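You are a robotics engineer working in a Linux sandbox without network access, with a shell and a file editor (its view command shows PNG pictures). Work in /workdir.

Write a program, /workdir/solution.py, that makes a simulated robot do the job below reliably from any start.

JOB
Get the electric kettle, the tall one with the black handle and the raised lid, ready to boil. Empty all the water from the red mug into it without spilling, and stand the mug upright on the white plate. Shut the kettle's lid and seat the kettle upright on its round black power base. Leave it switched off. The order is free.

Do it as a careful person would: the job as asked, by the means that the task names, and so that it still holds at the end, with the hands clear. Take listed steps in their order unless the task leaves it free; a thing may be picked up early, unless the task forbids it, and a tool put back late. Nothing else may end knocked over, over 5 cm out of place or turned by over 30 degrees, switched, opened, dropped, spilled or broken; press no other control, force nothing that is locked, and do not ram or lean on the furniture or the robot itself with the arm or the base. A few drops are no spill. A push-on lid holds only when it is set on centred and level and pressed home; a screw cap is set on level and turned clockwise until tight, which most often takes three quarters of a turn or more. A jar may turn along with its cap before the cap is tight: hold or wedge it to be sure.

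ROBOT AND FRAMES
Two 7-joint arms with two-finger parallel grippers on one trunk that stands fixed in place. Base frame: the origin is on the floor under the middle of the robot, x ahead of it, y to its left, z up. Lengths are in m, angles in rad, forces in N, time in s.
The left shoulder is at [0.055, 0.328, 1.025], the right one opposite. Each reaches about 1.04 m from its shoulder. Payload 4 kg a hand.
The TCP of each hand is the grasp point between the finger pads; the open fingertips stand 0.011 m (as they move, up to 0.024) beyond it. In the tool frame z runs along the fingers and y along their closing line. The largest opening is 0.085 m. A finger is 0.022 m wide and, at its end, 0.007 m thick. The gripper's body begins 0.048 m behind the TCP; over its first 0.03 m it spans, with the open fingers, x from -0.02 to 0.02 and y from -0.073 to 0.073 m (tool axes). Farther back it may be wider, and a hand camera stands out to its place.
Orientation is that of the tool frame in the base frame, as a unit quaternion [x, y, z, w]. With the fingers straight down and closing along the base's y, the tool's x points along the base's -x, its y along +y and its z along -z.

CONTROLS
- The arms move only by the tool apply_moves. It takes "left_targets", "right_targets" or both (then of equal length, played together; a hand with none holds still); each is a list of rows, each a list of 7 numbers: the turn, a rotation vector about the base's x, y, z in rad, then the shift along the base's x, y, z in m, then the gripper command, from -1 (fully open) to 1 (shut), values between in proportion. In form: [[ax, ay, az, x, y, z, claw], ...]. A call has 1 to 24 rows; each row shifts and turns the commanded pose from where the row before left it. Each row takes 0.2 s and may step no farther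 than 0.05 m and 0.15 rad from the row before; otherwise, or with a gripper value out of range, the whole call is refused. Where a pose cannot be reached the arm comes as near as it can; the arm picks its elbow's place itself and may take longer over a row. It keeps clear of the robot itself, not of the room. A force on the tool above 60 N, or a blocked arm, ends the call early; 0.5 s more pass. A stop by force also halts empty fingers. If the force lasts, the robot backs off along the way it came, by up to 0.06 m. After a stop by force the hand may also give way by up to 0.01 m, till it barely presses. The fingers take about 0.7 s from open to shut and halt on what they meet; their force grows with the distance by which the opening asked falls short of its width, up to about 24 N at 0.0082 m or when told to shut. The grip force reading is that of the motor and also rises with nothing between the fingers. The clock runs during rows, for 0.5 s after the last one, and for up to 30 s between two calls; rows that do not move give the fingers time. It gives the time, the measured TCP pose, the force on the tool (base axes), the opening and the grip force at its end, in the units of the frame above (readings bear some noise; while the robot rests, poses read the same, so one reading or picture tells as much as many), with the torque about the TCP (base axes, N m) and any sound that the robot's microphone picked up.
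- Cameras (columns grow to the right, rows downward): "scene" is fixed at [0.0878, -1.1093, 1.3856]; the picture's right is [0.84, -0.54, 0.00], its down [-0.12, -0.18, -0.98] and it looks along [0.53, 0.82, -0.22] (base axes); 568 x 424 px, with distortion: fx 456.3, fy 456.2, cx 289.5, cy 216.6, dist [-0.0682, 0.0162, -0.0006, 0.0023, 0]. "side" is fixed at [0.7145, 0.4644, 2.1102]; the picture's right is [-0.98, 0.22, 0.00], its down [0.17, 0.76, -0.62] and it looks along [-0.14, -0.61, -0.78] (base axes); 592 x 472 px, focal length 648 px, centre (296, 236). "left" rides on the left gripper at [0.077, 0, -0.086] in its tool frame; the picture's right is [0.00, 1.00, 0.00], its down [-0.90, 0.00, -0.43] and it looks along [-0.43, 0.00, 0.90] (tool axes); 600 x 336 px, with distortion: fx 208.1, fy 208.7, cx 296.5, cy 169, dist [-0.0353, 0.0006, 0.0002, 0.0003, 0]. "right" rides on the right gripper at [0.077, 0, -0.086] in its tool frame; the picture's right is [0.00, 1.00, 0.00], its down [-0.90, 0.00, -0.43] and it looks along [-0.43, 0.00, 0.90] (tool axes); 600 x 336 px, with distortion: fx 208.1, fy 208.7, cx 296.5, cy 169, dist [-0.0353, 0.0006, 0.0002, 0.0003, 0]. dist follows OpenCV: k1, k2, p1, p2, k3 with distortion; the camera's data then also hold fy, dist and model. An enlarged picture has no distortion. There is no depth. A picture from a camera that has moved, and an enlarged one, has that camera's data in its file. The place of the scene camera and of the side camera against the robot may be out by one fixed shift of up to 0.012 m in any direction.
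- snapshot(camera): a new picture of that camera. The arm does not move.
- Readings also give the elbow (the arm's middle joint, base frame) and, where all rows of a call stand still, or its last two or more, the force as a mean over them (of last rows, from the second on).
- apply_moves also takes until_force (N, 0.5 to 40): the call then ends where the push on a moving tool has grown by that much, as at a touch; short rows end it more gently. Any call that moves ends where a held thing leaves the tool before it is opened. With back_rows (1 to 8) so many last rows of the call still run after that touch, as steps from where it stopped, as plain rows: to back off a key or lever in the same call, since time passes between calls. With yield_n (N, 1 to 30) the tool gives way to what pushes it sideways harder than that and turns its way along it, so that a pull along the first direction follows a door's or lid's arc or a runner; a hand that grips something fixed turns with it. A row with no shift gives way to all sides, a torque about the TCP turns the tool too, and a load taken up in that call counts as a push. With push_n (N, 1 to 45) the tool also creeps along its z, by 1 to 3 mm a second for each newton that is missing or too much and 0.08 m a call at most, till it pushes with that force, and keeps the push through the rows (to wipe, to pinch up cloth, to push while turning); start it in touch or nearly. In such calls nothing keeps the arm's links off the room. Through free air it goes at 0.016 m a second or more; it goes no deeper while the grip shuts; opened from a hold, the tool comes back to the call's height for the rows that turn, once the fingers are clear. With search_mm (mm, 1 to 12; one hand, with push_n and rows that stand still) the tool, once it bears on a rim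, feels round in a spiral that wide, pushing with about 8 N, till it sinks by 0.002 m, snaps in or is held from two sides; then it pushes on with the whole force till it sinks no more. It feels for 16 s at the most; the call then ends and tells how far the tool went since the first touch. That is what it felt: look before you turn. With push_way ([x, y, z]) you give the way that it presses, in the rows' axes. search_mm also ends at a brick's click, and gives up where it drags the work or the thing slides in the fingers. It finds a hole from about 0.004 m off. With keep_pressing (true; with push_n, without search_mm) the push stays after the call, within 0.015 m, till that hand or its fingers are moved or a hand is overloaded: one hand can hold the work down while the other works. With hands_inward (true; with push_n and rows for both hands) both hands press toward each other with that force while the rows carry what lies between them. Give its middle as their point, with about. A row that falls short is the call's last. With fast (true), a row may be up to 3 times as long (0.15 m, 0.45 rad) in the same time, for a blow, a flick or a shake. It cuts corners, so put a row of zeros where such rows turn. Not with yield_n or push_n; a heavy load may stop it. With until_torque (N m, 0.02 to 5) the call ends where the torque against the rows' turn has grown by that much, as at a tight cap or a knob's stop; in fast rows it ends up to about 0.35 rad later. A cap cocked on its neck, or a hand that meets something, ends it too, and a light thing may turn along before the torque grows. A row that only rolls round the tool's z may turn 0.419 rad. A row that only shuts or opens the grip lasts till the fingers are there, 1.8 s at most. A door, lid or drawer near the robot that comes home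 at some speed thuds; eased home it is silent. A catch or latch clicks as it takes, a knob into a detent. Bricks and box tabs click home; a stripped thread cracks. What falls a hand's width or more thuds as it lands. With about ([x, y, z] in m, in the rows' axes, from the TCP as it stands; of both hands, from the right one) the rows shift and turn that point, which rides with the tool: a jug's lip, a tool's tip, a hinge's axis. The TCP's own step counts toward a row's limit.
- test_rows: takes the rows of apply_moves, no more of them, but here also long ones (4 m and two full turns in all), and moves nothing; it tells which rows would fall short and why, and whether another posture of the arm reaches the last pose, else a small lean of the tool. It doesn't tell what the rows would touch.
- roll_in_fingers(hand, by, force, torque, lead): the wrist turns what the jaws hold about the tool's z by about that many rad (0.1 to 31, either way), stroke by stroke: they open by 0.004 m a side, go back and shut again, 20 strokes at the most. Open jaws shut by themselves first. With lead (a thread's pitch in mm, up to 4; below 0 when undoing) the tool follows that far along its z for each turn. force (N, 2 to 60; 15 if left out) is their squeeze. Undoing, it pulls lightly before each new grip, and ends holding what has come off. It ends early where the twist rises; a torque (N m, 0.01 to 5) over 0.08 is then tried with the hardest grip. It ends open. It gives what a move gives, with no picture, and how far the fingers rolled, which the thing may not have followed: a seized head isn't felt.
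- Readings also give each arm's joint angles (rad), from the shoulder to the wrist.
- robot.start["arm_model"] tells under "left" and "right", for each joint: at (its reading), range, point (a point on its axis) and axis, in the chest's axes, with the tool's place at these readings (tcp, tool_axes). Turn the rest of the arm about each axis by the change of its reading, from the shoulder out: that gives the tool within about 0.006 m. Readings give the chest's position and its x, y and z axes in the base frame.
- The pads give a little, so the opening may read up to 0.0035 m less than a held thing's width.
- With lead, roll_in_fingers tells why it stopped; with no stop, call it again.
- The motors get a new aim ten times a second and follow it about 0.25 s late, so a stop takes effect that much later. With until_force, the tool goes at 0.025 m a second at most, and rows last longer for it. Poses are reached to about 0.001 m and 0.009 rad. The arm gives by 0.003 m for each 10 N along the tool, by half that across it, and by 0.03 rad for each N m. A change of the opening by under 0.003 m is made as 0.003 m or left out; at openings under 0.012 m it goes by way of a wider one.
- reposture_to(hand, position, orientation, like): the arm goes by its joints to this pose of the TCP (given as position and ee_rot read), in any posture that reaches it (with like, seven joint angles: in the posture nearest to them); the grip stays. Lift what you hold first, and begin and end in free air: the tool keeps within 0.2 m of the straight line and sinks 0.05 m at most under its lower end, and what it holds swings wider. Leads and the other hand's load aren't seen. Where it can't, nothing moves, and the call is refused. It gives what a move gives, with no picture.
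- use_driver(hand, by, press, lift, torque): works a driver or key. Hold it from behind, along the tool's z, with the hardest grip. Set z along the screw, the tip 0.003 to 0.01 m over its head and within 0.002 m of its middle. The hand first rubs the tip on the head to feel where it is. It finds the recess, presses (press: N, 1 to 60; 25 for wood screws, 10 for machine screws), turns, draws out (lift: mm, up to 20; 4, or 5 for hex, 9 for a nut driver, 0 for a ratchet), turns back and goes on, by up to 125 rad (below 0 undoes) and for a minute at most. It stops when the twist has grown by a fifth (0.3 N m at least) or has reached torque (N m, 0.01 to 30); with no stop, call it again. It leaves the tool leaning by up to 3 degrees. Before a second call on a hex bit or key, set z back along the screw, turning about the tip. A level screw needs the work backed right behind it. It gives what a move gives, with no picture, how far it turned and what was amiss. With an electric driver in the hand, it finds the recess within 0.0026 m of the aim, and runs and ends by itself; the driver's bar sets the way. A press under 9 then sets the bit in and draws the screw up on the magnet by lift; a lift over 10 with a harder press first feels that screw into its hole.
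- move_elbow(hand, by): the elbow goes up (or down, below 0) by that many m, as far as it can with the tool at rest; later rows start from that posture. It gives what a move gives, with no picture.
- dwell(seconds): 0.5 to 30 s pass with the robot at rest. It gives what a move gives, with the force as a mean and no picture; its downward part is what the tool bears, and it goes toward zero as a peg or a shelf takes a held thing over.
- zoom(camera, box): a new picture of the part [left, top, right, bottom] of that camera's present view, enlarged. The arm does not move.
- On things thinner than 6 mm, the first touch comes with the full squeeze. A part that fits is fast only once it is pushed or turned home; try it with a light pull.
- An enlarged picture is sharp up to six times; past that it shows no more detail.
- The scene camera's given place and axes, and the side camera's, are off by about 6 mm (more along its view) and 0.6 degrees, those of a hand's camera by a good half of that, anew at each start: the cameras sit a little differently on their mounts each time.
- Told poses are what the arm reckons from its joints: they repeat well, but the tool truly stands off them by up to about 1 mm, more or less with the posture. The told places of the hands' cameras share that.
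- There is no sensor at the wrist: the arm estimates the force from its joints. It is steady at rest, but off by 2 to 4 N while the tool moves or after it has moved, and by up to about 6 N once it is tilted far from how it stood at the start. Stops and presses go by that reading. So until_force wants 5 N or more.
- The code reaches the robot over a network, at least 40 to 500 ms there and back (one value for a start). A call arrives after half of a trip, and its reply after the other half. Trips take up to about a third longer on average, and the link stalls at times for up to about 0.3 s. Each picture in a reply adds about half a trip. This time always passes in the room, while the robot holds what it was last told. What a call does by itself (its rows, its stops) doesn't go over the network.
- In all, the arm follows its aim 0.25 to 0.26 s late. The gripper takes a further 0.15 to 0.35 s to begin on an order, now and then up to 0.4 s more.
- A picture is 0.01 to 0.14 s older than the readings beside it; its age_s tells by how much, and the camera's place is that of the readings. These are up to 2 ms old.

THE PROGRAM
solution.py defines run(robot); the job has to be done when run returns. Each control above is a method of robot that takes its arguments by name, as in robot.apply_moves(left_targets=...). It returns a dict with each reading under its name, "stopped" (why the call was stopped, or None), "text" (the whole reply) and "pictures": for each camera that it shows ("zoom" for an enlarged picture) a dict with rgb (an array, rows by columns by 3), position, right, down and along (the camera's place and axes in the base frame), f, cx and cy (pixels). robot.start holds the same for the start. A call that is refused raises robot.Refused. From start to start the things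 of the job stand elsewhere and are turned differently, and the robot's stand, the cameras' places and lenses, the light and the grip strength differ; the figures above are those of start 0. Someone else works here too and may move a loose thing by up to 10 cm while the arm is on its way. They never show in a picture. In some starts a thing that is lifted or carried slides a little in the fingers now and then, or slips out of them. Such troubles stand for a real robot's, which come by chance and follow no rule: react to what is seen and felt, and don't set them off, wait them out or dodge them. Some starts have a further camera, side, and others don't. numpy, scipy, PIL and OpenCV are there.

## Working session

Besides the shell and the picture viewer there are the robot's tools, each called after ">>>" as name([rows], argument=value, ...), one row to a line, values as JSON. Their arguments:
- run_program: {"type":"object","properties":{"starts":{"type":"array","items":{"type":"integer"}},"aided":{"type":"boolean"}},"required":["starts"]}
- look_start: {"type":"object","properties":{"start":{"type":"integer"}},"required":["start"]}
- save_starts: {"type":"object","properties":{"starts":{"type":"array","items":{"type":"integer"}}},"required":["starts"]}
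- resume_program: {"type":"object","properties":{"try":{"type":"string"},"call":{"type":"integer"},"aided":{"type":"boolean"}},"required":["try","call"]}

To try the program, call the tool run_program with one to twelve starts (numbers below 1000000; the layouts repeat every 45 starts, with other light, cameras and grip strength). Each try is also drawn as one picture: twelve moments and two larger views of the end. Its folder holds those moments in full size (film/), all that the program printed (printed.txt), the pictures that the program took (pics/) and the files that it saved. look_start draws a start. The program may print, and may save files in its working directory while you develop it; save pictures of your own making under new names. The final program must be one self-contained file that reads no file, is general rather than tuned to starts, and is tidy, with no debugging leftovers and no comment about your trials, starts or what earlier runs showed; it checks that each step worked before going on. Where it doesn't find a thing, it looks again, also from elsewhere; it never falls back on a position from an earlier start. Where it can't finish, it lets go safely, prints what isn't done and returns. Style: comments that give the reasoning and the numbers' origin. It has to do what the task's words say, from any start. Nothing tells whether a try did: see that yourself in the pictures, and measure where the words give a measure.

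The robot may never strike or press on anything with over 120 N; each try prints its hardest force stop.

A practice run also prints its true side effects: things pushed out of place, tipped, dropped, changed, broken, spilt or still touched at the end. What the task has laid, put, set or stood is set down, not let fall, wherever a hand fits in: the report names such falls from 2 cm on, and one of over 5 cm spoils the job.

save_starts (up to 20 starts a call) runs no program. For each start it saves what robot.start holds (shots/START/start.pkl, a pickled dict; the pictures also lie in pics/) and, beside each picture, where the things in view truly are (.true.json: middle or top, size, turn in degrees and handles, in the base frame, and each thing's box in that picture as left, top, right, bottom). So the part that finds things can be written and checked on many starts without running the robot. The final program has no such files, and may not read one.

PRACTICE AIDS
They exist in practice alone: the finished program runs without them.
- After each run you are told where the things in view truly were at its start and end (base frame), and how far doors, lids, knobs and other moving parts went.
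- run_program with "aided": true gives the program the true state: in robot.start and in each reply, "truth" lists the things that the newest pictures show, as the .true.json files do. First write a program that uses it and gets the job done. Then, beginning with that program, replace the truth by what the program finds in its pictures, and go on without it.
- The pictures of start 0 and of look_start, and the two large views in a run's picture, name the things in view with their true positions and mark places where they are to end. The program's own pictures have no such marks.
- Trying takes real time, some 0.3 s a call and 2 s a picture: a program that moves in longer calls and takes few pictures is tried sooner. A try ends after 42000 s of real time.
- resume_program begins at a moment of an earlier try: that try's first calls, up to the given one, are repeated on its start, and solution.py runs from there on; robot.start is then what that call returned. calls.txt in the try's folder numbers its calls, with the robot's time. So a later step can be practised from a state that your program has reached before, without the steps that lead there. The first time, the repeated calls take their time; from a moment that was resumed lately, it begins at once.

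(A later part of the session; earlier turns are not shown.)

```bash
cd /workdir && cat src/a_geometry.py src/b_things.py src/c_arm.py
```

```text
"""Empty the red mug into the kettle, stand it on the plate, shut the lid and seat the kettle.

The things are found with the hand cameras, by fitting their measured shapes to the pictures.
The right hand does the work; the left one watches, and helps where it reaches better.
Every move is picked from many candidates with a model of the arm and of what stands around.
Lengths are in m and angles in rad. A pose is a 4 x 4 matrix in the base frame.
"""
from collections import namedtuple
from itertools import product

import cv2
import numpy as np
from scipy.spatial import ConvexHull
from scipy.spatial.distance import cdist
from scipy.spatial.transform import Rotation

DEG = np.pi / 180
UP = np.array([0.0, 0.0, 1.0])
COUNTER = 0.92  # height of the worktop


class Failed(Exception):
    """A step cannot be finished; the message says why."""


# ---------------------------------------------------------------- geometry

def norm(v):
    return np.sqrt(np.einsum("...i,...i", v, v))


def unit(v):
    v = np.asarray(v, float)
    return v / (norm(v)[..., None] + 1e-12)


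def wrap(angle):
    return (angle + np.pi) % (2 * np.pi) - np.pi


def heading(azimuth):
    return np.stack([np.cos(azimuth), np.sin(azimuth), np.zeros_like(azimuth)], -1)


def bearing(v):
    return np.arctan2(v[..., 1], v[..., 0])


def pose(place=(0, 0, 0), turn=(0, 0, 0)):
    """Poses from places and rotation vectors."""
    place, turn = np.broadcast_arrays(np.asarray(place, float), np.asarray(turn, float))
    out = np.zeros(place.shape[:-1] + (4, 4))
    matrices = Rotation.from_rotvec(turn.reshape(-1, 3).copy()).as_matrix()
    out[..., :3, :3] = matrices.reshape(place.shape + (3,))
    out[..., :3, 3] = place
    out[..., 3, 3] = 1
    return out


def standing(place, yaw=0.0):
    return pose(place, np.multiply.outer(yaw, UP))


def aimed(place, azimuth, pitch):
    """The tool pointing along an azimuth and pitched down, with its camera on top."""
    level = pose(turn=np.pi * unit([1, 0, 1]))
    return standing(place, azimuth) @ pose(turn=np.multiply.outer(pitch, [0, 1, 0])) @ level


def origin(frame):
    return frame[..., :3, 3]


def yaw_of(frame):
    return bearing(frame[..., :3, 0])


def tilt_of(frame):
    return np.arccos(np.clip(frame[..., 2, 2], -1, 1))


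def inverse(frame):
    return np.linalg.inv(frame)


def apply(frame, points):
    """Points (n x 3) of a frame, or of each of many frames, in the base frame."""
    return points @ np.swapaxes(frame[..., :3, :3], -1, -2) + frame[..., None, :3, 3]


def shifted(frame, by):
    return pose(by) @ frame


def backed(tool, by):
    return tool @ pose([0, 0, -by])


def turned(frame, about, turn):
    about = np.asarray(about, float)
    return pose(about, turn) @ pose(-about) @ frame


def turn_between(first, last):
    change = last[..., :3, :3] @ np.swapaxes(first[..., :3, :3], -1, -2)
    return Rotation.from_matrix(change.reshape(-1, 3, 3)).as_rotvec().reshape(change.shape[:-1])


def alike(first, last, shift, turn):
    return norm(origin(last) - origin(first)) < shift and norm(turn_between(first, last)) < turn


def line(first, last, steps):
    """Poses on the straight way from first (left out) to last, along a new last list axis."""
    first, last = np.broadcast_arrays(first, last)
    part = np.linspace(0, 1, steps + 1)[1:, None]
    out = pose(turn=turn_between(first, last)[..., None, :] * part) @ first[..., None, :, :]
    out[..., :3, 3] = origin(first)[..., None, :] + (origin(last) - origin(first))[..., None, :] * part
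    return out


def route(keys, steps):
    """Straight legs through key poses, the first one included."""
    keys = np.broadcast_arrays(*keys)
    legs = [line(a, b, n) for a, b, n in zip(keys, keys[1:], steps)]
    return np.concatenate([keys[0][..., None, :, :]] + legs, -3)


def choices(*values):
    """All combinations of the values, as one flat array for each."""
    return [grid.ravel() for grid in np.meshgrid(*values, indexing="ij")]


def circle(radius, height, count):
    return radius * heading(np.arange(count) * 2 * np.pi / count) + height * UP


def resampled(corners, step):
    """Points at even steps along a polyline."""
    run = np.r_[0, np.cumsum(norm(np.diff(corners, axis=0)))]
    at = np.linspace(0, run[-1], int(run[-1] / step) + 2)
    return np.column_stack([np.interp(at, run, column) for column in corners.T])


def spheres(centres, radius):
    centres = np.asarray(centres, float).reshape(-1, 3)
    return np.column_stack([centres, np.full(len(centres), radius)])


def placed_spheres(rows, frame):
    return np.column_stack([apply(frame, rows[:, :3]), rows[:, 3]])


def to_polyline(points, corners):
    nearest = np.inf
    for a, b in zip(corners, corners[1:]):
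        along = np.clip((points - a) @ (b - a) / ((b - a) @ (b - a)), 0, 1)
        nearest = np.minimum(nearest, norm(points - a - along[..., None] * (b - a)))
    return nearest


def to_cylinder(points, radius, low, high):
    """Signed distance to a solid cylinder round the z axis."""
    out = np.hypot(points[..., 0], points[..., 1]) - radius
    over = np.maximum(low - points[..., 2], points[..., 2] - high)
    return np.hypot(np.maximum(out, 0), np.maximum(over, 0)) + np.minimum(np.maximum(out, over), 0)


# ---------------------------------------------------------------- edges
# An edge is a row of numbers: a point, the edge's direction there, a direction that leads out across
# it, its cue, and whether it shows only as part of the thing's outline.

# What the colour does on the way out across an edge, as weights of red, green and blue.
RED, WHITE, DARK, ANY = range(4)
CUES = np.array([[-0.8, 0.4, 0.4], [0, -0.5, -0.5], [1.3, 0.3, -0.6], [0, 0, 0]])
SPACING = 0.005


def edges(points, along, outward, cue, outline):
    return np.column_stack([points, along, outward, np.full((len(points), 2), [cue, outline])])


def ring(radius, height, cue, outline=False):
    outward = circle(1, 0, int(2 * np.pi * radius / SPACING))
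    return edges(radius * outward + height * UP, np.cross(UP, outward), outward, cue, outline)


def flanks(wall, eye, cue):
    """The two lines along which a round wall (rows of height and radius) turns away from the eye."""
    z, radius = resampled(wall, SPACING).T
    slope = np.gradient(radius, z)
    half = np.arccos(np.clip((radius + slope * (eye[2] - z)) / norm(eye[:2]), -1, 1))
    seen = (half > 0.3) & (half < np.pi - 0.3)
    z, radius, slope, half = (np.tile(column[seen], 2)[:, None] for column in (z, radius, slope, half))
    outward = heading(bearing(eye) + half[:, 0] * np.repeat([1, -1], seen.sum()))
    return edges(radius * outward + z * UP, UP + slope * outward, outward, cue, True)


def tube(corners, thick, wide, eye, cue, outline):
    """The two sides of a handle in the x-z plane, whose oval section has these half axes."""
    middle = resampled(corners, SPACING)
    along = unit(np.gradient(middle, axis=0))
    across = unit(np.cross(along, eye - middle))
    scale = np.array([thick, wide, thick])
    offset = scale * unit(scale * across)
    return np.vstack([edges(middle + side * offset, along, side * across, cue, outline) for side in (1, -1)])


def placed(rows, frame):
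    turn = frame[:3, :3].T
    return np.column_stack([apply(frame, rows[:, :3]), rows[:, 3:6] @ turn, rows[:, 6:9] @ turn, rows[:, 9:]])


# ---------------------------------------------------------------- the things
# Sizes are measured on enlarged pictures. Each thing's frame lies in the middle of its foot,
# with z up and x toward its handle. REACH is the radius of a ball round its middle that holds all
# of it; AROUND is how much free worktop is counted on beside it.

class Thing:
    HANDLE = None

    def __init__(self):
        self.pose = None

    @property
    def place(self):
        return origin(self.pose)

    @property
    def middle(self):
        return self.place + self.pose[:3, 2] * self.HEIGHT / 2

    def distance(self, points):
        """Signed distance of points in the base frame to the thing."""
        return self.solid((points - self.place) @ self.pose[:3, :3])


# A handle's bar is gripped at a place, with the TCP a little short of it. The hand comes at a skew to
# either side of the handle's direction, at one of the pitches (the first is best), and is rolled so
# that the inner finger is the upper one (all in degrees). The fingers go in opened to gap and shut to width.
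Grip = namedtuple("Grip", "place short skew pitches roll gap width")


class Vessel(Thing):
    """A thing that is carried by its handle.

    FOOT is the radius that it stands on. It weighs WEIGHT (N) when it is set down, sags by about SAG
    in the fingers, and is lifted by RISE at a time, which lets it tip by no more than 10 degrees.
    """

    def sagged(self):
        """Its pose in its own former frame after it has sagged about the grip."""
        return turned(np.eye(4), self.GRIP.place, [0, -self.SAG, 0])

    def bottom(self, frame):
        return origin(frame)[..., 2] - self.FOOT * np.sin(tilt_of(frame))

    def at_height(self, frame, bottom):
        return shifted(frame, (bottom - self.bottom(frame))[..., None] * UP)

    def landing(self, hanging, rest):
        """How it meets its resting place if it hangs aslant: with the foot's lowest point in place."""
        frame = standing([0, 0, 0], yaw_of(rest) - yaw_of(hanging)) @ hanging
        low = -self.FOOT * unit((inverse(rest) @ frame)[..., 2:3, :3] * [1, 1, 0])
        return shifted(frame, (apply(rest, low) - apply(frame, low))[..., 0, :])


class Mug(Vessel):
    name = "mug"
    RADIUS, HEIGHT, REACH, AROUND, FOOT = 0.039, 0.095, 0.09, 0.09, 0.037
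    HANDLE = np.array([[0.041, 0, 0.073], [0.0463, 0, 0.081], [0.053, 0, 0.083], [0.0624, 0, 0.0786],
                       [0.070, 0, 0.068], [0.072, 0, 0.0575], [0.0696, 0, 0.0475], [0.0633, 0, 0.036],
                       [0.056, 0, 0.0265], [0.047, 0, 0.0204], [0.0395, 0, 0.014]])
    GRIP = Grip([0.0695, 0, 0.056], 0.007, 100, [25, 18, 35], 0, 0.024, 0.013)
    MARK = 0.0966, [(0.0385, WHITE)], RED
    WEIGHT, SAG, RISE = 2, 11 * DEG, 0.015

    def carried(self, frame):
        """It is kept level, however it sags in the fingers."""
        return standing(origin(frame), yaw_of(frame))

    def solid(self, points):
        return np.minimum(to_cylinder(points, self.RADIUS, 0, self.HEIGHT), to_polyline(points, self.HANDLE) - 0.0045)

    def edges(self, eye):
        wall = np.array([[0.007, 0.0381], [0.09, 0.0399]])
        return np.vstack([ring(0.0382, 0.0966, WHITE), ring(0.0381, 0.006, RED, True), flanks(wall, eye, RED),
                          tube(self.HANDLE, 0.0046, 0.0072, eye, RED, True)])

    def hull(self):
        wall = [circle(self.RADIUS - 0.004, z, 14) for z in np.linspace(0.004, self.HEIGHT - 0.004, 5)]
        return np.vstack([spheres(wall, 0.005), spheres(resampled(self.HANDLE, 0.015), 0.007)])


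class Kettle(Vessel):
    name = "kettle"
    RADIUS, HEIGHT, REACH, AROUND, FOOT = 0.0675, 0.215, 0.23, 0.12, 0.064
    WALL = np.array([[0.014, 0.067], [0.05, 0.0675], [0.10, 0.0657], [0.165, 0.0603], [0.215, 0.055]])  # z, radius
    HANDLE = np.array([[0.060, 0, 0.207], [0.092, 0, 0.2045], [0.105, 0, 0.197], [0.1124, 0, 0.182],
                       [0.115, 0, 0.073], [0.108, 0, 0.059], [0.096, 0, 0.051], [0.070, 0, 0.0454]])
    # Rolled fingers meet the round bar one above the other, like a fork, and so bear the kettle's
    # leverage. They are kept flat and high in the loop, where it could not slide far down or off them.
    GRIP = Grip([0.113, 0, 0.157], -0.002, 94, [8, 14, 22], 25, 0.055, 0.038)
    GRIP_TO_TURN = Grip([0.1135, 0, 0.15], 0.003, 94, [40, 30, 50, 20], 0, 0.046, 0.026)
    MARK = 0.215, [(0.0525, DARK), (0.058, WHITE)], DARK
    WEIGHT, SAG, RISE = 17, 4 * DEG, 0.03
    SWITCH = np.array([[0.070, 0, 0.022], [0.108, 0, 0.023]])
    SPOUT = np.array([[-0.052, 0, 0.195], [-0.062, 0, 0.211]])
    HINGE = np.array([0.0595, 0, 0.219])
    KNOB = np.array([-0.016, 0, 0.026])  # its top, from the middle of the lid
    RAISED = 82 * DEG

    def __init__(self):
        super().__init__()
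        self.lid = self.RAISED

    def carried(self, frame):
        """It is left to hang as it does: levelling it would only pry the fingers apart."""
        return frame

    def lid_frame(self):
        """The middle of the lid in the kettle's frame; z is the lid's outer side."""
        return pose(self.HINGE, [0, self.lid, 0]) @ pose([-0.057, 0, 0])

    def solid(self, points):
        on_lid = apply(inverse(self.lid_frame()), points)
        dome = 0.009 * np.maximum(1 - (norm(on_lid[..., :2]) / 0.057) ** 2, 0)
        return np.minimum.reduce([
            to_cylinder(points, np.interp(points[..., 2], *self.WALL.T), 0, self.HEIGHT),
            to_polyline(points, self.HANDLE) - 0.013,
            to_polyline(points, self.SWITCH) - 0.011,
            to_polyline(points, self.SPOUT) - 0.007,
            np.maximum(to_cylinder(on_lid, 0.057, -0.002, dome), -0.047 - on_lid[..., 0]),  # cut off at the spout
            to_cylinder(on_lid - self.KNOB, 0.012, -0.02, 0)])

    def edges(self, eye):
        lid = ring(0.057, 0, ANY)
        return np.vstack([
            ring(0.0538, self.HEIGHT, DARK), ring(0.0565, self.HEIGHT, WHITE),  # the bright rim
            ring(0.0567, 0.201, ANY), ring(0.0607, 0.165, ANY),  # the chrome band
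            ring(0.0668, 0.014, ANY), flanks(self.WALL, eye, ANY), tube(self.HANDLE, 0.0098, 0.0164, eye, ANY, False),
            placed(lid[lid[:, 0] > -0.043], self.lid_frame())])

    def hull(self):
        wall = [circle(radius - 0.011, z, 12) for z, radius in self.WALL]
        rest = np.vstack([resampled(self.HANDLE, 0.03), self.SWITCH, self.SPOUT])
        return np.vstack([spheres(wall, 0.013), spheres(rest, 0.013)])


class Plate(Thing):
    name = "plate"
    RADIUS, HEIGHT, REACH, AROUND = 0.1, 0.0208, 0.1, 0.03
    FLOOR = 0.0065
    MARK = 0.0208, [(0.0997, WHITE)], WHITE
    spot = np.zeros(3)  # where the mug is to stand, from the middle

    def solid(self, points):
        return to_cylinder(points, self.RADIUS, 0, self.HEIGHT)

    def edges(self, eye):
        return ring(0.0997, self.HEIGHT, WHITE)

    def seat(self):
        return standing(self.place + self.spot + self.FLOOR * UP)


class Base(Thing):
    name = "power base"
    RADIUS, HEIGHT, REACH, AROUND = 0.078, 0.023, 0.08, 0.02
    FLOOR = 0.016
    MARK = 0.02, [(0.0774, DARK)], DARK

    def solid(self, points):
        return to_cylinder(points, self.RADIUS, 0, self.HEIGHT)

    def edges(self, eye):
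        return np.vstack([ring(0.0774, 0.0226, DARK, True), ring(0.078, 0.002, DARK, True), ring(0.067, 0.0158, ANY)])

    def seat(self):
        return self.pose @ pose(self.FLOOR * UP, [0, 0, -yaw_of(self.pose)])


class Fingers(Thing):
    """The light strips on top of a hand's open pads. They show where its camera truly sits."""
    TOP, INNER, OUTER, ROOT = 0.011, 0.0442, 0.0494, -0.0261

    def __init__(self, arm):
        self.pose = arm.pose

    def solid(self, points):
        return np.ones(points.shape[:-1])

    def edges(self, eye):
        parts = []
        for side in (-1, 1):
            for across, outward in ((self.INNER, -side), (self.OUTER, side)):
                points = np.linspace([self.TOP, side * across, self.ROOT + 0.004], [self.TOP, side * across, -0.003], 24)
                parts.append(edges(points, [UP] * 24, [[0, outward, 0]] * 24, WHITE, False))
            points = np.linspace([self.TOP, side * 0.046, self.ROOT], [self.TOP, side * 0.048, self.ROOT], 12)
            parts.append(edges(points, [[0, 1, 0]] * 12, [-UP] * 12, WHITE, False))
        return np.vstack(parts)

# ---------------------------------------------------------------- the arms

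OPEN = 0.085
UPPER_ARM, FOREARM, WRIST = 0.421, 0.314, 0.31  # from the shoulder to the elbow, the wrist's centre and the TCP
ARM_WEIGHTS = 19.5, 19.2, 10.1  # the arm's own weight (N), lumped at the elbow, the wrist and the TCP
STRONGEST = 34.5  # with these weights, the shoulder gives way past this torque (N m)


def fingertip(gap):
    """How far the fingertips stand beyond the TCP; they swing forward as they close."""
    return np.interp(gap, [0, 0.025, 0.047, 0.07, OPEN], [0.0245, 0.024, 0.021, 0.016, 0.011])


def hand_hull(gap):
    """Spheres (x, y, z, radius) in the tool frame that cover the hand, measured on side views."""
    tip, half = fingertip(gap), gap / 2
    x, y, z = choices([-0.005, 0.005], [-1, 1], [0.006, 0.018, 0.030])
    parts = [spheres(np.column_stack([x, y * (half + 0.0065), tip - z]), 0.0065)]
    x, y = choices([-0.006, 0.006], [-1, 1])
    knuckle, root = np.array([half + 0.015, tip - 0.051]), np.array([0.046 + 0.12 * gap, -0.072])
    for across, back in (knuckle, (knuckle + root) / 2, root):
        parts.append(spheres(np.column_stack([x, y * across, np.full(4, back)]), 0.013))
    x, y = choices([-0.012, 0, 0.012], [-0.014, 0, 0.014])
    return np.vstack(parts + [
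        spheres(np.column_stack([x, y, np.full(9, -0.058)]), 0.010),  # palm
        spheres([[0, 0, -0.085]], 0.030),
        spheres([[0, 0, z] for z in (-0.115, -0.15, -0.19, -0.23, -0.27)], 0.042),
        spheres([[0, 0, -WRIST]], 0.055),
        spheres([[0.079, 0, -0.095], [-0.043, 0, -0.088], [-0.043, 0, -0.108]], 0.021),  # camera, its weight
        spheres([[0.053, y, -0.152] for y in (-0.03, 0, 0.03)], 0.021)])  # the wrist's own camera housing


class Chain:
    """One arm's kinematics, for many postures at once."""

    def __init__(self, start, side):
        model = start["arm_model"][side]
        chest = pose(start["chest position"])
        chest[:3, :3] = np.transpose(start["chest axes"])
        tool = pose(model["tcp"], Rotation.from_matrix(np.transpose(model["tool_axes"])).as_rotvec())
        self.tool = chest @ tool
        self.rest = np.array(model["at"])
        self.low, self.high = np.transpose(model["range"])
        self.points = apply(chest, np.array(model["point"]))
        self.axes = unit(np.array(model["axis"]) @ chest[:3, :3].T)
        self.cross = np.cross(np.eye(3), self.axes[:, None])
        self.shoulder = self.points[1]
        tool, _, axes = self.forward(np.zeros((1, 7)))
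        self.upright, self.senses = tool[0, :3, :3], axes[0].sum(1).round()

    def forward(self, angles):
        """The tool's poses, and the joints' places and axes, for n x 7 angles."""
        count, change = len(angles), angles - self.rest
        turn, shift = np.tile(np.eye(3), (count, 1, 1)), np.zeros((count, 3))
        points, axes = np.empty((count, 7, 3)), np.empty((count, 7, 3))
        for i, cross in enumerate(self.cross):
            points[:, i], axes[:, i] = turn @ self.points[i] + shift, turn @ self.axes[i]
            angle = change[:, i, None, None]
            turn = turn @ (np.eye(3) + np.sin(angle) * cross + (1 - np.cos(angle)) * (cross @ cross))
            shift = points[:, i] - turn @ self.points[i]
        moved = np.tile(np.eye(4), (count, 1, 1))
        moved[:, :3, :3], moved[:, :3, 3] = turn, shift
        return moved @ self.tool, points, axes

    def solve(self, angles, goal, rounds):
        """Damped least squares. Like the robot, it spends the spare joint on turning the joints least."""
        for left in range(rounds, -1, -1):
            tool, points, axes = self.forward(angles)
            twist = np.cross(tool[:, :3, :3], goal[..., :3, :3], axis=-2).sum(-1) / 2
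            error = np.hstack([origin(goal) - origin(tool), WRIST * twist])
            if not left:
                flipped = np.einsum("...ij,...ij", tool[:, :3, :3], goal[..., :3, :3]) < 1
                return angles, norm(error) + flipped
            jacobian = np.concatenate([np.cross(axes, origin(tool)[:, None] - points), WRIST * axes], 2)
            weights = np.linalg.solve(np.swapaxes(jacobian, 1, 2) @ jacobian + 1e-4 * np.eye(6), error[..., None])
            step = (jacobian @ weights)[..., 0]
            step *= np.minimum(1, 0.4 / (np.abs(step).max(1, keepdims=True) + 1e-9))
            angles = np.clip(angles + step, self.low, self.high)

    def postures(self, goals, swing, bend):
        """Postures for n poses, with the elbow swung left from its highest place and the wrist bent to a side (+-1).

        Shoulder and wrist are nearly ball joints, each a turn about z, y and z; a few steps do the rest.
        """
        def ball(turn, sign):
            return (np.arctan2(sign * turn[:, 1, 2], sign * turn[:, 0, 2]), sign * np.arccos(np.clip(turn[:, 2, 2], -1, 1)),
                    np.arctan2(sign * turn[:, 2, 1], -sign * turn[:, 2, 0]))

        wrist = origin(backed(goals, WRIST)) - self.shoulder
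        span, out, aside = norm(wrist), unit(wrist), unit(np.cross(UP, wrist))
        lean = np.cos(swing)[:, None] * np.cross(out, aside) + np.sin(swing)[:, None] * aside
        along = np.clip((UPPER_ARM ** 2 + span ** 2 - FOREARM ** 2) / (2 * UPPER_ARM * span), -1, 1)[:, None]
        upper, hinge = along * out + np.sqrt(1 - along ** 2) * lean, np.cross(lean, out)
        elbow = np.arccos(np.clip((span ** 2 - UPPER_ARM ** 2 - FOREARM ** 2) / (2 * UPPER_ARM * FOREARM), -1, 1))
        at_shoulder = np.stack([np.cross(hinge, upper), hinge, upper], -1)
        at_elbow = at_shoulder @ pose(turn=np.outer(elbow, [0, 1, 0]))[:, :3, :3]
        at_wrist = np.swapaxes(at_elbow, 1, 2) @ goals[:, :3, :3] @ self.upright.T
        leans_back = np.abs(wrap(bearing(upper) - bearing(out))) > 120 * DEG
        angles = np.column_stack([*ball(at_shoulder, 1 - 2 * leans_back), elbow, *ball(at_wrist, bend)])
        return self.solve(np.clip(angles * self.senses, self.low, self.high), goals, 4)[0]

    def easiest(self, goal):
        """The least twisted posture for one pose with the elbow up."""
        return min(self.postures(np.array([goal, goal]), np.zeros(2), np.array([1, -1])), key=norm)

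    def follow(self, angles, paths):
        """Postures along n paths, and each path's least distance to a joint's end (-1: not followed)."""
        postures, slack = np.zeros(paths.shape[:2] + (7,)), np.full(len(paths), np.inf)
        alive = np.arange(len(paths))
        for i in range(paths.shape[1]):
            before = angles
            angles, error = self.solve(angles, paths[alive, i], 4)
            # Near a singular posture the joints race; such a path is as bad as one out of reach.
            kept = (error < 0.004) & (np.abs(angles - before).max(1, initial=0) < 0.9)
            # The elbow's last 0.35 rad before it is straight add under 0.012 m of reach.
            ends = np.minimum(np.minimum(angles - self.low, self.high - angles).min(1, initial=9), angles[:, 3] - 0.35)
            postures[alive, i], slack[alive] = angles, np.where(kept, np.minimum(slack[alive], ends), -1)
            angles, alive = angles[kept], alive[kept]
            if not len(alive):
                break
        return postures, slack

    def strain(self, angles, weight, centre):
        """The torque on the shoulder's lifting joint from the arm and a load at this centre."""
        tool, joints, axes = self.forward(angles.reshape(-1, 7))
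        loads = zip((*ARM_WEIGHTS, weight), (joints[:, 3], joints[:, 5], origin(tool), centre.reshape(-1, 3)))
        moment = np.cross(sum(force * (place - self.shoulder) for force, place in loads), UP)
        return np.abs((moment * axes[:, 1]).sum(-1)).reshape(angles.shape[:-1])

    def links(self, angles):
        """Centres of spheres of 0.055 m along the upper arm's outer half and the forearm."""
        joints = self.forward(angles.reshape(-1, 7))[1]
        part = np.linspace(0, 1, 5)[:, None]
        pieces = [joints[:, None, a] + part * (joints[:, None, b] - joints[:, None, a]) for a, b in ((2, 3), (3, 5))]
        return np.concatenate(pieces, 1).reshape(angles.shape[:-1] + (10, 3))


class Arm:
    """One arm: its last readings and its elementary moves."""

    def __init__(self, robot, side):
        self.robot, self.side = robot, side
        self.chain = Chain(robot.start, side)
        self.claw = -1.0
        self.load = self.hold = None  # the thing held, and its pose in the tool frame
        self.heard = ""
        self.read(robot.start)

    def read(self, reply):
        def reading(name):
            return np.array(reply[f"{self.side}_{name}"], float)

        self.pose = pose(reading("position"), Rotation.from_quat(reading("ee_rot")).as_rotvec())
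        self.angles, self.force = reading("joint angles"), reading("ft_force")
        self.gap = float(reading("finger_gap"))
        self.heard += " ".join(row for row in reply["text"].splitlines() if row.startswith("heard"))
        if self.load:
            self.load.pose = self.pose @ self.hold
        return reply

    def hull(self):
        return np.vstack([placed_spheres(hand_hull(self.gap), self.pose), spheres(self.chain.links(self.angles), 0.055)])

    def rows(self, path, step, turn):
        """Rows of even speed from the present pose through the poses of a path."""
        keys = np.concatenate([self.pose[None], np.reshape(path, (-1, 4, 4))])
        turns = turn_between(keys[:-1], keys[1:])
        spans = np.maximum(norm(np.diff(origin(keys), axis=0)) / step, norm(turns) / turn) + 1e-6
        run = np.r_[0, np.cumsum(spans)]
        # The speed rises and falls over two rows, so that water and loads stay calm.
        speed = np.ones(int(np.ceil(run[-1])) + 2)
        speed[[0, -1]] = 0.35
        at = np.cumsum(speed) * run[-1] / speed.sum()
        leg = np.clip(np.searchsorted(run, at) - 1, 0, len(spans) - 1)
        part = ((at - run[leg]) / spans[leg])[:, None]
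        poses = pose(turn=turns[leg] * part) @ keys[leg]
        poses[:, :3, 3] = origin(keys[leg]) + part * (origin(keys[leg + 1]) - origin(keys[leg]))
        return self.steps(poses)

    def steps(self, poses):
        poses = np.concatenate([self.pose[None], poses])
        moves = np.hstack([turn_between(poses[:-1], poses[1:]), np.diff(origin(poses), axis=0)])
        return [[*map(float, move), self.claw] for move in moves]

    def play(self, rows, **options):
        """Runs rows; returns why the arm stopped early, or None."""
        for part in np.array_split(np.arange(len(rows)), -(-len(rows) // 24)):
            targets = {f"{self.side}_targets": [rows[i] for i in part]}
            reply = self.read(self.robot.apply_moves(**targets, **options))
            if reply["stopped"]:
                return reply["stopped"]
        return None

    def move(self, path, step=0.03, turn=0.1, **options):
        return self.play(self.rows(path, step, turn), **options)

    def at(self, goal):
        return alike(self.pose, goal, 0.008, 0.06)

    def set_gap(self, gap):
        self.claw = float(np.clip(1 - 2 * gap / OPEN, -1, 1))
        self.play([[0.0] * 6 + [self.claw]])

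    def rest(self, seconds):
        self.read(self.robot.dwell(seconds=seconds))

    def can_follow(self, path):
        """The robot's own verdict on a path from here, since it picks its elbow itself."""
        picked = path[np.unique(np.linspace(0, len(path) - 1, 24).round().astype(int))]
        reply = self.robot.test_rows(**{f"{self.side}_targets": self.steps(picked)})
        return "would fall short" not in reply["text"]

    def reposture(self, angles, goal=None):
        goal = self.chain.forward(angles[None])[0][0] if goal is None else goal
        try:
            self.read(self.robot.reposture_to(
                hand=self.side, position=origin(goal).tolist(), like=angles.tolist(),
                orientation=Rotation.from_matrix(goal[:3, :3]).as_quat().tolist()))
        except self.robot.Refused:
            return False
        return self.at(goal)
```

```bash
cd /workdir && cat src/d_plan.py src/e_camera.py
```

```text
# ---------------------------------------------------------------- planning

# A stretch of each of n candidate moves: the tool's poses (n x m), the opening, the thing held with its
# n poses in the tool frame, the things that may come nearer than usual and how near, the weight borne.
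Leg = namedtuple("Leg", "path gap load near weight", defaults=(None, {}, 0))
Plan = namedtuple("Plan", "cost arm paths angles gap")
# Ways to hold a thing: its n poses in the tool frame with their costs, and the openings before and on it.
Grasps = namedtuple("Grasps", "thing holds costs gap width")

ROOM, EASE = 0.012, 0.04  # the least clearance allowed, and the one past which more is worth nothing
TOUCH = -1.0  # the clearance allowed to a thing that is meant to be touched
BACK = 0.08  # from this far back the hand goes in for a grasp
HIGH = 1.33  # the raised lid ends at 1.24, and a change of posture may sink the tool by 0.05
POUR = 112 * DEG  # the mug runs dry at about 100 degrees

# Places high over the front of the worktop from which a hand sees it: TCP, azimuth, pitch.
# The first one is where the hand waits and watches while the other one works.
LOOKOUTS = {side: [aimed(place, azimuth * DEG, pitch * DEG) for place, azimuth, pitch in rows] for side, rows in {
    "right": [([0.45, -0.58, 1.36], 30, 30), ([0.45, -0.33, 1.35], 0, 50), ([0.50, -0.06, 1.35], 10, 50),
              ([0.58, -0.30, 1.35], -30, 45), ([0.45, -0.62, 1.35], -5, 45)],
    "left": [([0.52, 0.36, 1.36], -62, 20), ([0.40, 0.24, 1.38], -40, 35), ([0.60, 0.30, 1.33], -75, 18)]}.items()}


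def pitch_of(tool):
    return np.arcsin(np.clip(-tool[..., 2, 2], -1, 1))


def raised(arm, tool):
    """The tool taken up above all things; made less steep, and drawn in, as the arm needs to get there."""
    outward = heading(bearing(origin(tool) - arm.chain.shoulder))
    steep = np.maximum(pitch_of(tool) - 55 * DEG, 0)
    tool = turned(tool, origin(tool), steep[..., None] * np.cross(outward, UP))
    lift = np.maximum(HIGH - origin(tool)[..., 2], 0)[..., None] * UP
    wrist = origin(backed(tool, WRIST)) + lift - arm.chain.shoulder
    span = np.sqrt(np.maximum(0.66 ** 2 - wrist[..., 2] ** 2, 0.3 ** 2))
    excess = np.maximum(norm(wrist[..., :2]) - span, 0)
    return shifted(tool, lift - excess[..., None] * heading(bearing(wrist)))


def approach(arm, grasps):
    """Down from above, then in along the fingers."""
    grasp = grasps.thing.pose @ inverse(grasps.holds)
    ready = backed(grasp, BACK)
    return [Leg(route([raised(arm, ready), ready], [4]), grasps.gap),
            Leg(line(ready, grasp, 8), grasps.gap, None, {grasps.thing: -0.001})]


def retreat(arm, grasp, gap, thing):
    ready = backed(grasp, BACK)
    return [Leg(route([grasp, ready, raised(arm, ready)], [4, 4])[:, 1:], gap, None, {thing: TOUCH})]


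def spread(legs, index):
    """Legs repeated so that each candidate can go on in several ways."""
    return [leg._replace(path=leg.path[index], load=leg.load and (leg.load[0], leg.load[1][index])) for leg in legs]


class Planner:
    """Makes candidates for each step and ranks those that the arm can follow without touching."""

    def __init__(self, arms, things):
        self.arms, self.things = arms, things
        self.mug, self.kettle, self.plate, self.base = things
        self.waiting = {}  # for each arm, the spheres that cover the other one at its first lookout
        for arm, other in zip(arms, arms[::-1]):
            tool = LOOKOUTS[other.side][0]
            hull = np.vstack([placed_spheres(hand_hull(OPEN), tool),
                              spheres(other.chain.links(other.chain.easiest(tool)), 0.055)])
            self.waiting[arm] = np.vstack([hull[hull[:, 3] > 0.02], spheres(origin(backed(tool, 0.035)), 0.07)])

    def stray(self, centres, radii):
        """How deep spheres dip into unknown space.

        Only the room between the robot and the things is known to be free. Beyond it stand walls
        and appliances, taken to be up to 0.35 m tall.
        """
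        edge = [thing.place + circle(thing.RADIUS + thing.AROUND, 0, 16) for thing in self.things]
        outline = ConvexHull(np.vstack(edge + [[[0, 0.7, 0], [0, -0.7, 0]]])[:, :2]).equations
        outside = (centres[..., :2] @ outline[:, :2].T + outline[:, 2]).max(-1)
        return np.maximum(np.minimum(outside, COUNTER + 0.35 - centres[..., 2]) + radii, 0)

    def snug(self, hull):
        """Clearances for a move out of a tight spot: what is near the spheres already may stay as near."""
        rooms = {thing: (thing.distance(hull[:, :3]) - hull[:, 3]).min() - 0.003 for thing in self.things}
        return {thing: room for thing, room in rooms.items() if room < ROOM}

    def judge(self, arm, centres, radii, near):
        """The cost of spheres along each of n paths: infinite if they come too near to anything."""
        spare = np.full(centres.shape[:-1], np.inf)
        radii, tight = np.broadcast_to(radii, spare.shape), np.zeros(spare.shape, bool)
        for thing in self.things:
            if near.get(thing) != TOUCH:
                close = norm(centres - thing.middle) < thing.REACH + EASE + radii
                room = thing.distance(centres[close]) - radii[close]
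                tight[close] |= room < near.get(thing, ROOM)
                if thing not in near:
                    spare[close] = np.minimum(spare[close], room)
        big, other = radii > 0.03, self.waiting[arm]
        tight[big] |= (cdist(centres[big], other[:, :3]) - other[:, 3]).min(1) - radii[big] < 0.04
        cost = 25 * np.maximum(EASE - spare.min((1, 2)), 0) + 25 * self.stray(centres, radii).max((1, 2))
        return np.where(tight.any((1, 2)), np.inf, cost)

    def weigh(self, arm, legs, cost):
        """Adds to the costs what the hand and its load meet along the legs."""
        cost = cost.copy()
        for leg in legs:
            wrist = origin(backed(leg.path, WRIST))
            span = norm(wrist - arm.chain.shoulder)
            # The arm folds to 0.24 m and stretches to 0.735 m; the trunk stands behind x = 0.1.
            cost[((span < 0.24) | (span > 0.725) | (wrist[..., 0] < 0.12)).any(1)] = np.inf
        worst = np.zeros(len(cost))
        for leg in legs:
            hand, near = hand_hull(leg.gap), {**leg.near, **({leg.load[0]: TOUCH} if leg.load else {})}
            alive = np.flatnonzero(np.isfinite(cost + worst))
            for part in np.array_split(alive, len(alive) // 200 + 1) if len(alive) else []:
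                centres = apply(leg.path[part], hand[:, :3])
                added = self.judge(arm, centres, hand[:, 3], near)
                added[(centres[..., 2] - hand[:, 3]).min((1, 2)) < COUNTER + 0.01] = np.inf
                if leg.load:
                    hull, frames = leg.load[0].hull(), leg.path[part] @ leg.load[1][part, None]
                    added = np.maximum(added, self.judge(arm, apply(frames, hull[:, :3]), hull[:, 3], near))
                worst[part] = np.maximum(worst[part], added)
        return cost + worst

    def openings(self, arm, tools, swings):
        """Postures in which to begin at n poses: for each, the pose's number, its angles and its cost.

        A straight move from the present posture is the cheapest; others take a move by the joints.
        """
        postures, slack = arm.chain.follow(np.tile(arm.angles, (len(tools), 1)), line(arm.pose, tools, 12))
        direct = np.flatnonzero(slack > 0.1)
        index, swing, bend = choices(np.arange(len(tools)), np.array(swings) * DEG, [1, -1])
        return (np.r_[direct, index], np.vstack([postures[direct, -1], arm.chain.postures(tools[index], swing, bend)]),
                np.r_[0 * direct, 0.3 + 0.2 * np.abs(swing)])

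    def burden(self, arm, legs, postures):
        """The cost of the arm's postures along the legs: what its links meet, and what its shoulder bears."""
        links = arm.chain.links(postures)
        cost = self.judge(arm, links, 0.055, {leg.load[0]: TOUCH for leg in legs if leg.load})
        # An elbow that hangs out to the side sweeps over what stands beside the robot.
        cost += np.interp(links[..., 4, 2].min(1), [1.05, 1.13, 1.3], [30, 1, 0])
        strain = np.zeros(len(cost))
        for leg, angles in zip(legs, np.split(postures, np.cumsum([leg.path.shape[1] for leg in legs]), 1)):
            if leg.weight:
                centres = origin(leg.path @ leg.load[1][:, None])
                strain = np.maximum(strain, arm.chain.strain(angles, leg.weight, centres).max(1))
        return np.where(strain > STRONGEST, np.inf, cost + 0.3 * np.maximum(strain - STRONGEST + 4, 0))

    def rank(self, arm, legs, cost, from_here=False):
        """The best plans among candidates, best first; from_here keeps the arm's present posture."""
        cost = self.weigh(arm, legs, cost)
        order = np.argsort(cost)[:np.isfinite(cost).sum()]
        # With the elbow swung aside, the shoulder's bearing takes part of a heavy load off its motor.
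        swings = [0, 30, -30, 55, -55] if any(leg.weight > 10 for leg in legs) else [0, 30, -30]
        found, size = [], 200 if from_here else 40
        for picked in [order[first:first + size] for first in range(0, len(order), size)][:8]:
            if len(found) >= 6 and cost[picked[0]] > found[0].cost - 0.3:
                break
            paths = np.concatenate([leg.path[picked] for leg in legs], 1)
            if from_here:
                index, seeds, added = np.arange(len(picked)), np.tile(arm.angles, (len(picked), 1)), np.zeros(len(picked))
            else:
                index, seeds, added = self.openings(arm, paths[:, 0], swings)
            postures, slack = arm.chain.follow(seeds, paths[index])
            good = slack > (0 if from_here else 0.1)
            if good.any():
                picked, postures = picked[index[good]], postures[good]
                totals = cost[picked] + added[good] + 3 * np.maximum(0.5 - slack[good], 0)
                totals += self.burden(arm, spread(legs, picked), postures)
                found += [Plan(total, arm, [leg.path[i] for leg in legs], angles[0], legs[0].gap)
                          for total, i, angles in zip(totals, picked, postures) if np.isfinite(total)]
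                found.sort(key=lambda plan: plan.cost)
        return found

    def fetch(self, arm, grasps, uses, sag=np.eye(4)):
        """Plans that take a thing and go on with one of the moves that uses(arm, tool, hold) offers."""
        legs = approach(arm, grasps)
        keep = np.flatnonzero(np.isfinite(self.weigh(arm, legs, grasps.costs)))
        if not len(keep):
            return []
        index, more, added = uses(arm, legs[-1].path[keep, -1], grasps.holds[keep] @ sag)
        return self.rank(arm, spread(legs, keep[index]) + more, grasps.costs[keep[index]] + added)

    def go_on(self, arm, uses):
        """The same for a thing that is held already."""
        _, (first, *legs), cost = uses(arm, arm.pose[None], arm.hold[None])
        snug = self.snug(placed_spheres(hand_hull(arm.gap), arm.pose))
        near = {**first.near, **{thing: min(room, first.near.get(thing, ROOM)) for thing, room in snug.items()}}
        return self.rank(arm, [first._replace(near=near), *legs], cost, from_here=True)

    def exits(self, arm):
        """Ways for an empty hand out from between the things and up.

        A finger in a handle's loop leaves it most freely on a flat way; so flat ways come first.
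        """
        slope, length = choices(np.array([0, 0.5, 1, 1.6]) * pitch_of(arm.pose), [0.07, 0.11, 0.04, 0])
        way = np.sin(slope)[:, None] * UP - np.cos(slope)[:, None] * heading(bearing(arm.pose[:3, 2]))
        clear = shifted(arm.pose, length[:, None] * way)
        near = self.snug(placed_spheres(hand_hull(arm.gap), arm.pose))
        legs = [Leg(line(arm.pose, clear, 8), arm.gap, None, near), Leg(line(clear, raised(arm, clear), 8), arm.gap)]
        return self.rank(arm, legs, np.abs(slope - 0.5 * pitch_of(arm.pose)) + 5 * np.abs(length - 0.08), from_here=True)

    # Both vessels are taken by the upright part of the handle, from the side, with one finger
    # through the loop. The jaws then close in the plane in which the weight tries to tip them and
    # hold by their shape, and the hand stays far from the water. It comes in a little from the
    # outside, which keeps its knuckle off the wall.

    def by_handle(self, thing, grip):
        side, pitch = choices([-1, 1], np.array(grip.pitches) * DEG)
        tool = backed(aimed(grip.place, side * grip.skew * DEG, pitch), grip.short) @ standing([0, 0, 0], side * grip.roll * DEG)
        return Grasps(thing, inverse(tool), 2 * np.abs(pitch - grip.pitches[0] * DEG), grip.gap, grip.width)

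    def by_body(self):
        """Across the mug's top from any side but those where a finger would meet the handle."""
        azimuth, pitch = choices(np.r_[-50:51:10, 130:231:10] * DEG, np.array([40, 55, 70, 89]) * DEG)
        tool = backed(aimed([0, 0, Mug.HEIGHT - 0.02], azimuth, pitch), 0.002)
        costs = np.abs(np.sin(azimuth)) + 0.5 * np.abs(pitch - 55 * DEG)
        return Grasps(self.mug, inverse(tool), costs, OPEN, 2 * Mug.RADIUS)

    def swivels(self, grasps, yaw):
        """Turning a thing where it stands, as near to a yaw as one grasp allows; None if it is there."""
        thing = grasps.thing
        wanted = wrap(yaw - yaw_of(thing.pose))
        turns = wanted + np.arange(-360, 361, 10) * DEG
        turns = turns[(np.abs(wrap(turns - wanted)) < abs(wanted) - 15 * DEG) & (np.abs(turns) < 200 * DEG)]
        costs = 3 * np.abs(wrap(turns - wanted)) + 0.2 * np.abs(turns)
        near = self.snug(placed_spheres(thing.hull(), thing.pose))

        def uses(arm, tool, hold):
            index, pick = choices(np.arange(len(tool)), np.arange(len(turns)))
            turning = standing([0, 0, 0], np.outer(turns[pick], np.linspace(0, 1, 11)[1:]))
            path = thing.pose @ turning @ inverse(hold[index])[:, None]
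            legs = [Leg(path, grasps.width, (thing, hold[index]), near)]
            return index, legs + retreat(arm, path[:, -1], grasps.gap, thing), costs[pick]
        return uses if len(turns) else None

    # A carry has three legs, after each of which there is a look, and a fourth that does the work.

    def pours(self, arm, tool, hold):
        """The mug goes up, to the kettle, and through the tilt, over the lip opposite its handle."""
        index, yaw, side, extra, detour = choices(
            np.arange(len(tool)), np.arange(-180, 180, 15) * DEG, np.array([0, -20, 20, -40, 40]) * DEG,
            [0, 0.015, 0.035], [0.05, 0.13])
        tool, hold = tool[index], hold[index]
        mug = tool @ hold
        way = -heading(yaw + side)
        tilts = np.linspace(0, POUR, 9)
        # At first the water clings to the mug's wall and runs back along it, so the lip begins beyond
        # the middle of the mouth; later the water flies on, and the lip draws back. It stays as low
        # as the mug's wall allows over the kettle's rim.
        ahead = np.interp(tilts, [60 * DEG, 90 * DEG], [0.01, -0.012])
        height = 0.014 + np.maximum(np.minimum(Mug.HEIGHT * np.cos(tilts), (ahead + 0.057) / np.tan(tilts + 1e-6)), 0.006)
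        mouth = apply(self.kettle.pose, Kettle.HEIGHT * UP[None]) + extra[:, None] * UP
        lip = mouth[:, None] + ahead[:, None] * way[:, None] + height[:, None] * UP
        from_lip = standing(-Mug.RADIUS * way - Mug.HEIGHT * UP, yaw)
        tilting = pose(lip, np.cross(UP, way)[:, None] * tilts[:, None]) @ from_lip[:, None]
        beside = shifted(tilting[:, 0], -detour[:, None] * way)
        lifted = self.mug.at_height(self.mug.carried(mug), origin(beside)[:, 2])
        grip, load, width = inverse(hold)[:, None], (self.mug, hold), Mug.GRIP.width
        near = self.snug(placed_spheres(self.mug.hull(), self.mug.pose))
        last_look = np.concatenate([line(beside, tilting[:, 0], 2), tilting[:, 1:3]], 1)
        legs = [Leg(route([mug, self.mug.carried(mug), lifted], [1, 4]) @ grip, width, load, {self.kettle: 0.005, **near}),
                Leg(line(lifted, beside, 7) @ grip, width, load),
                Leg(last_look @ grip, width, load, {self.kettle: 0.009}),
                Leg(tilting[:, 3:] @ grip, width, load, {self.kettle: 0.009})]
        return index, legs, 40 * extra + 0.2 * np.abs(wrap(yaw - yaw_of(mug))) + 1.2 * np.abs(side) + detour

    def deliveries(self, thing, dish):
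        """A vessel goes onto its dish, low over the worktop where there is room, and the hand away.

        The last look is taken a little short of the dish. If the shoulder then yields at full reach,
        the dish takes the last few newtons off it.
        """
        def uses(arm, tool, hold):
            index, yaw, bow, height = choices(
                np.arange(len(tool)), np.arange(-180, 180, 10) * DEG, [0, 0.06, 0.12, -0.1], [0.04, 0.135])
            tool, hold = tool[index], hold[index]
            now, reach = tool @ hold, (dish.place - arm.chain.shoulder) * [1, 1, 0]
            landed = thing.landing(thing.carried(now), dish.seat() @ standing([0, 0, 0], yaw))
            hover = shifted(landed, 0.03 * (UP - unit(reach)))
            level = np.maximum.reduce([COUNTER + height, thing.bottom(now), thing.bottom(hover)])
            lifted, over = thing.at_height(thing.carried(now), level), thing.at_height(hover, level)
            aside = np.cross(UP, unit(origin(over) - origin(lifted)))
            middle = shifted(line(lifted, over, 2)[:, 0], bow[:, None] * aside)
            grip, load, width, weight = inverse(hold)[:, None], (thing, hold), thing.GRIP.width, thing.WEIGHT
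            near = {**self.snug(placed_spheres(thing.hull(), thing.pose)), dish: TOUCH}
            legs = [Leg(route([now, thing.carried(now), lifted], [1, 2]) @ grip, width, load, near, weight),
                    Leg(line(lifted, middle, 6) @ grip, width, load, near, weight),
                    Leg(route([middle, over, hover], [6, 3])[:, 1:] @ grip, width, load, {dish: TOUCH}, weight),
                    Leg(line(hover, landed, 1) @ grip, width, load, {self.plate: TOUCH, self.base: TOUCH})]
            cost = 2 * np.abs(bow) + 20 * (height - 0.04) + 0.15 * np.abs(wrap(yaw - yaw_of(now)))
            if thing is self.mug:  # a handle that points at the power base would stand in the kettle's way
                cost += 0.3 * np.maximum(np.cos(yaw - bearing(self.base.place - dish.place)), 0)
            else:  # a handle at 130 degrees to the line of reach keeps the arm's own weight farthest in
                cost += 12 * max(norm(reach) - 0.72, 0) * np.abs(np.abs(wrap(yaw - bearing(reach))) - 130 * DEG)
            return index, legs + retreat(arm, landed @ grip[:, 0], thing.GRIP.gap, thing), cost
        return uses

    # The lid falls shut once it is pushed a little way, and latches when its knob is pressed.

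    def nudges(self, arm):
        kettle = self.kettle
        azimuth, pitch = choices(np.arange(-120, 121, 15) * DEG, np.array([25, 40, 55]) * DEG)
        way = -kettle.pose[:3, 0]
        edge = apply(kettle.pose @ kettle.lid_frame(), np.array([[-0.02, 0, 0]]))[0]
        touch = backed(aimed(edge, azimuth, pitch), fingertip(0) - 0.005)
        ready, past = shifted(touch, -0.065 * way), shifted(touch, 0.03 * way)
        legs = [Leg(route([raised(arm, ready), ready], [4]), 0), Leg(line(ready, past, 4), 0, None, {kettle: TOUCH}),
                Leg(line(past, raised(arm, past), 2), 0, None, {kettle: TOUCH})]
        return self.rank(arm, legs, 0.5 * (1 - np.cos(azimuth - bearing(way))) + np.abs(pitch - 40 * DEG))

    def presses(self, arm):
        kettle = self.kettle
        azimuth, pitch = choices(np.arange(-120, 121, 15) * DEG, np.array([35, 45, 55, 65]) * DEG)
        knob = apply(kettle.pose @ kettle.lid_frame(), Kettle.KNOB[None])[0]
        touch = backed(aimed(knob + 0.007 * UP, azimuth, pitch), fingertip(0) - 0.003)
        ready = shifted(touch, 0.035 * UP)
        legs = [Leg(route([raised(arm, ready), ready], [2]), 0), Leg(line(ready, touch, 2), 0, None, {kettle: TOUCH}),
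                Leg(line(touch, raised(arm, ready), 2), 0, None, {kettle: TOUCH})]
        return self.rank(arm, legs, np.abs(pitch - 60 * DEG))


# ---------------------------------------------------------------- the cameras

class View:
    """One picture, with the camera's told pose and the spheres that cover the arms at that time."""

    def __init__(self, camera, picture, blockers):
        self.camera, self.blockers = camera, blockers
        axes = np.transpose([picture[axis] for axis in ("right", "down", "along")])
        self.told = pose(picture["position"], Rotation.from_matrix(axes).as_rotvec())
        self.focal = np.array([picture["f"], picture.get("fy", picture["f"])])
        self.centre = np.array([picture["cx"], picture["cy"]])
        self.distortion = picture.get("dist", np.zeros(5))
        self.rgb = np.asarray(picture["rgb"], np.float32)
        self.size = np.array(self.rgb.shape[1::-1])

    @property
    def pose(self):
        return self.told @ pose(self.camera.error[:3], self.camera.error[3:])

    def project(self, points, frame=None):
        """Pixels of points in the base frame; points behind the camera land far outside."""
        frame = self.pose if frame is None else frame
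        local = (points - origin(frame)) @ frame[:3, :3]
        x, y = np.moveaxis(np.clip(local[..., :2] / np.maximum(local[..., 2:], 1e-6), -2.2, 2.2), -1, 0)
        k1, k2, p1, p2, k3 = self.distortion
        r2 = x * x + y * y
        gain = 1 + r2 * (k1 + r2 * (k2 + r2 * k3))
        bent = [x * gain + 2 * p1 * x * y + p2 * (r2 + 2 * x * x), y * gain + p1 * (r2 + 2 * y * y) + 2 * p2 * x * y]
        return self.centre + self.focal * np.stack(bent, -1)

    def contains(self, pixels, margin=2):
        return ((pixels > margin) & (pixels < self.size - 1 - margin)).all(-1)

    def colours(self, points):
        """The picture's colours at a table of points."""
        pixels = self.project(points).astype(np.float32)
        return cv2.remap(self.rgb, pixels, None, cv2.INTER_LINEAR, borderMode=cv2.BORDER_REPLICATE)


def unblocked(points, eye, blockers):
    """Which points the eye sees past the spheres; those that hold the eye itself do not count."""
    centres, radii = blockers[:, :3] - eye, blockers[:, 3]
    rays = unit(points - eye)
    along = np.clip(rays @ centres.T, 0, norm(points - eye)[:, None])
    hit = norm(centres) ** 2 - 2 * along * (rays @ centres.T) + along ** 2 < (radii + 0.002) ** 2
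    return ~(hit & (norm(centres) > radii + 0.01)).any(1)


class Camera:
    """A camera on a hand or in the room, with the error of its told pose as far as that is known."""

    def __init__(self, robot, name, arms):
        self.robot, self.name, self.arms = robot, name, arms
        self.arm = next((arm for arm in arms if arm.side == name), None)
        self.error = np.zeros(6)  # a shift and a turn, in its own axes
        # The spreads of that error are those that the robot's description gives.
        self.spread = np.array([2, 2, 4, 5, 5, 5] if self.arm else [9, 9, 12, 10, 10, 10]) / 1000
        self.trusted = self.arm is not None
        self.first = View(self, robot.start["pictures"][name], np.zeros((0, 4)))
        self.mount = inverse(self.arm.pose) @ self.first.told if self.arm else self.first.told

    @property
    def pose(self):
        told = self.arm.pose @ self.mount if self.arm else self.mount
        return told @ pose(self.error[:3], self.error[3:])

    def blockers(self):
        return np.vstack([arm.hull() for arm in self.arms])

    def wide(self):
        return View(self, self.robot.snapshot(camera=self.name)["pictures"][self.name], self.blockers())

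    def close_up(self, points, margin):
        """An enlarged picture of these points and of a margin round them."""
        frame, size = self.pose, self.first.size
        pixels = self.first.project(points, frame)
        margin = margin * self.first.focal / norm(points - origin(frame)).min()
        low, high = np.maximum(pixels.min(0) - margin, 0), np.minimum(pixels.max(0) + margin, size)
        half = size / 2 * np.clip(((high - low) / size).max(), 1 / 6, 1)  # past six times it shows no more
        middle = np.clip((low + high) / 2, half, size - half)
        box = np.rint(np.r_[middle - half, middle + half]).astype(int).tolist()
        return View(self, self.robot.zoom(camera=self.name, box=box)["pictures"]["zoom"], self.blockers())
```

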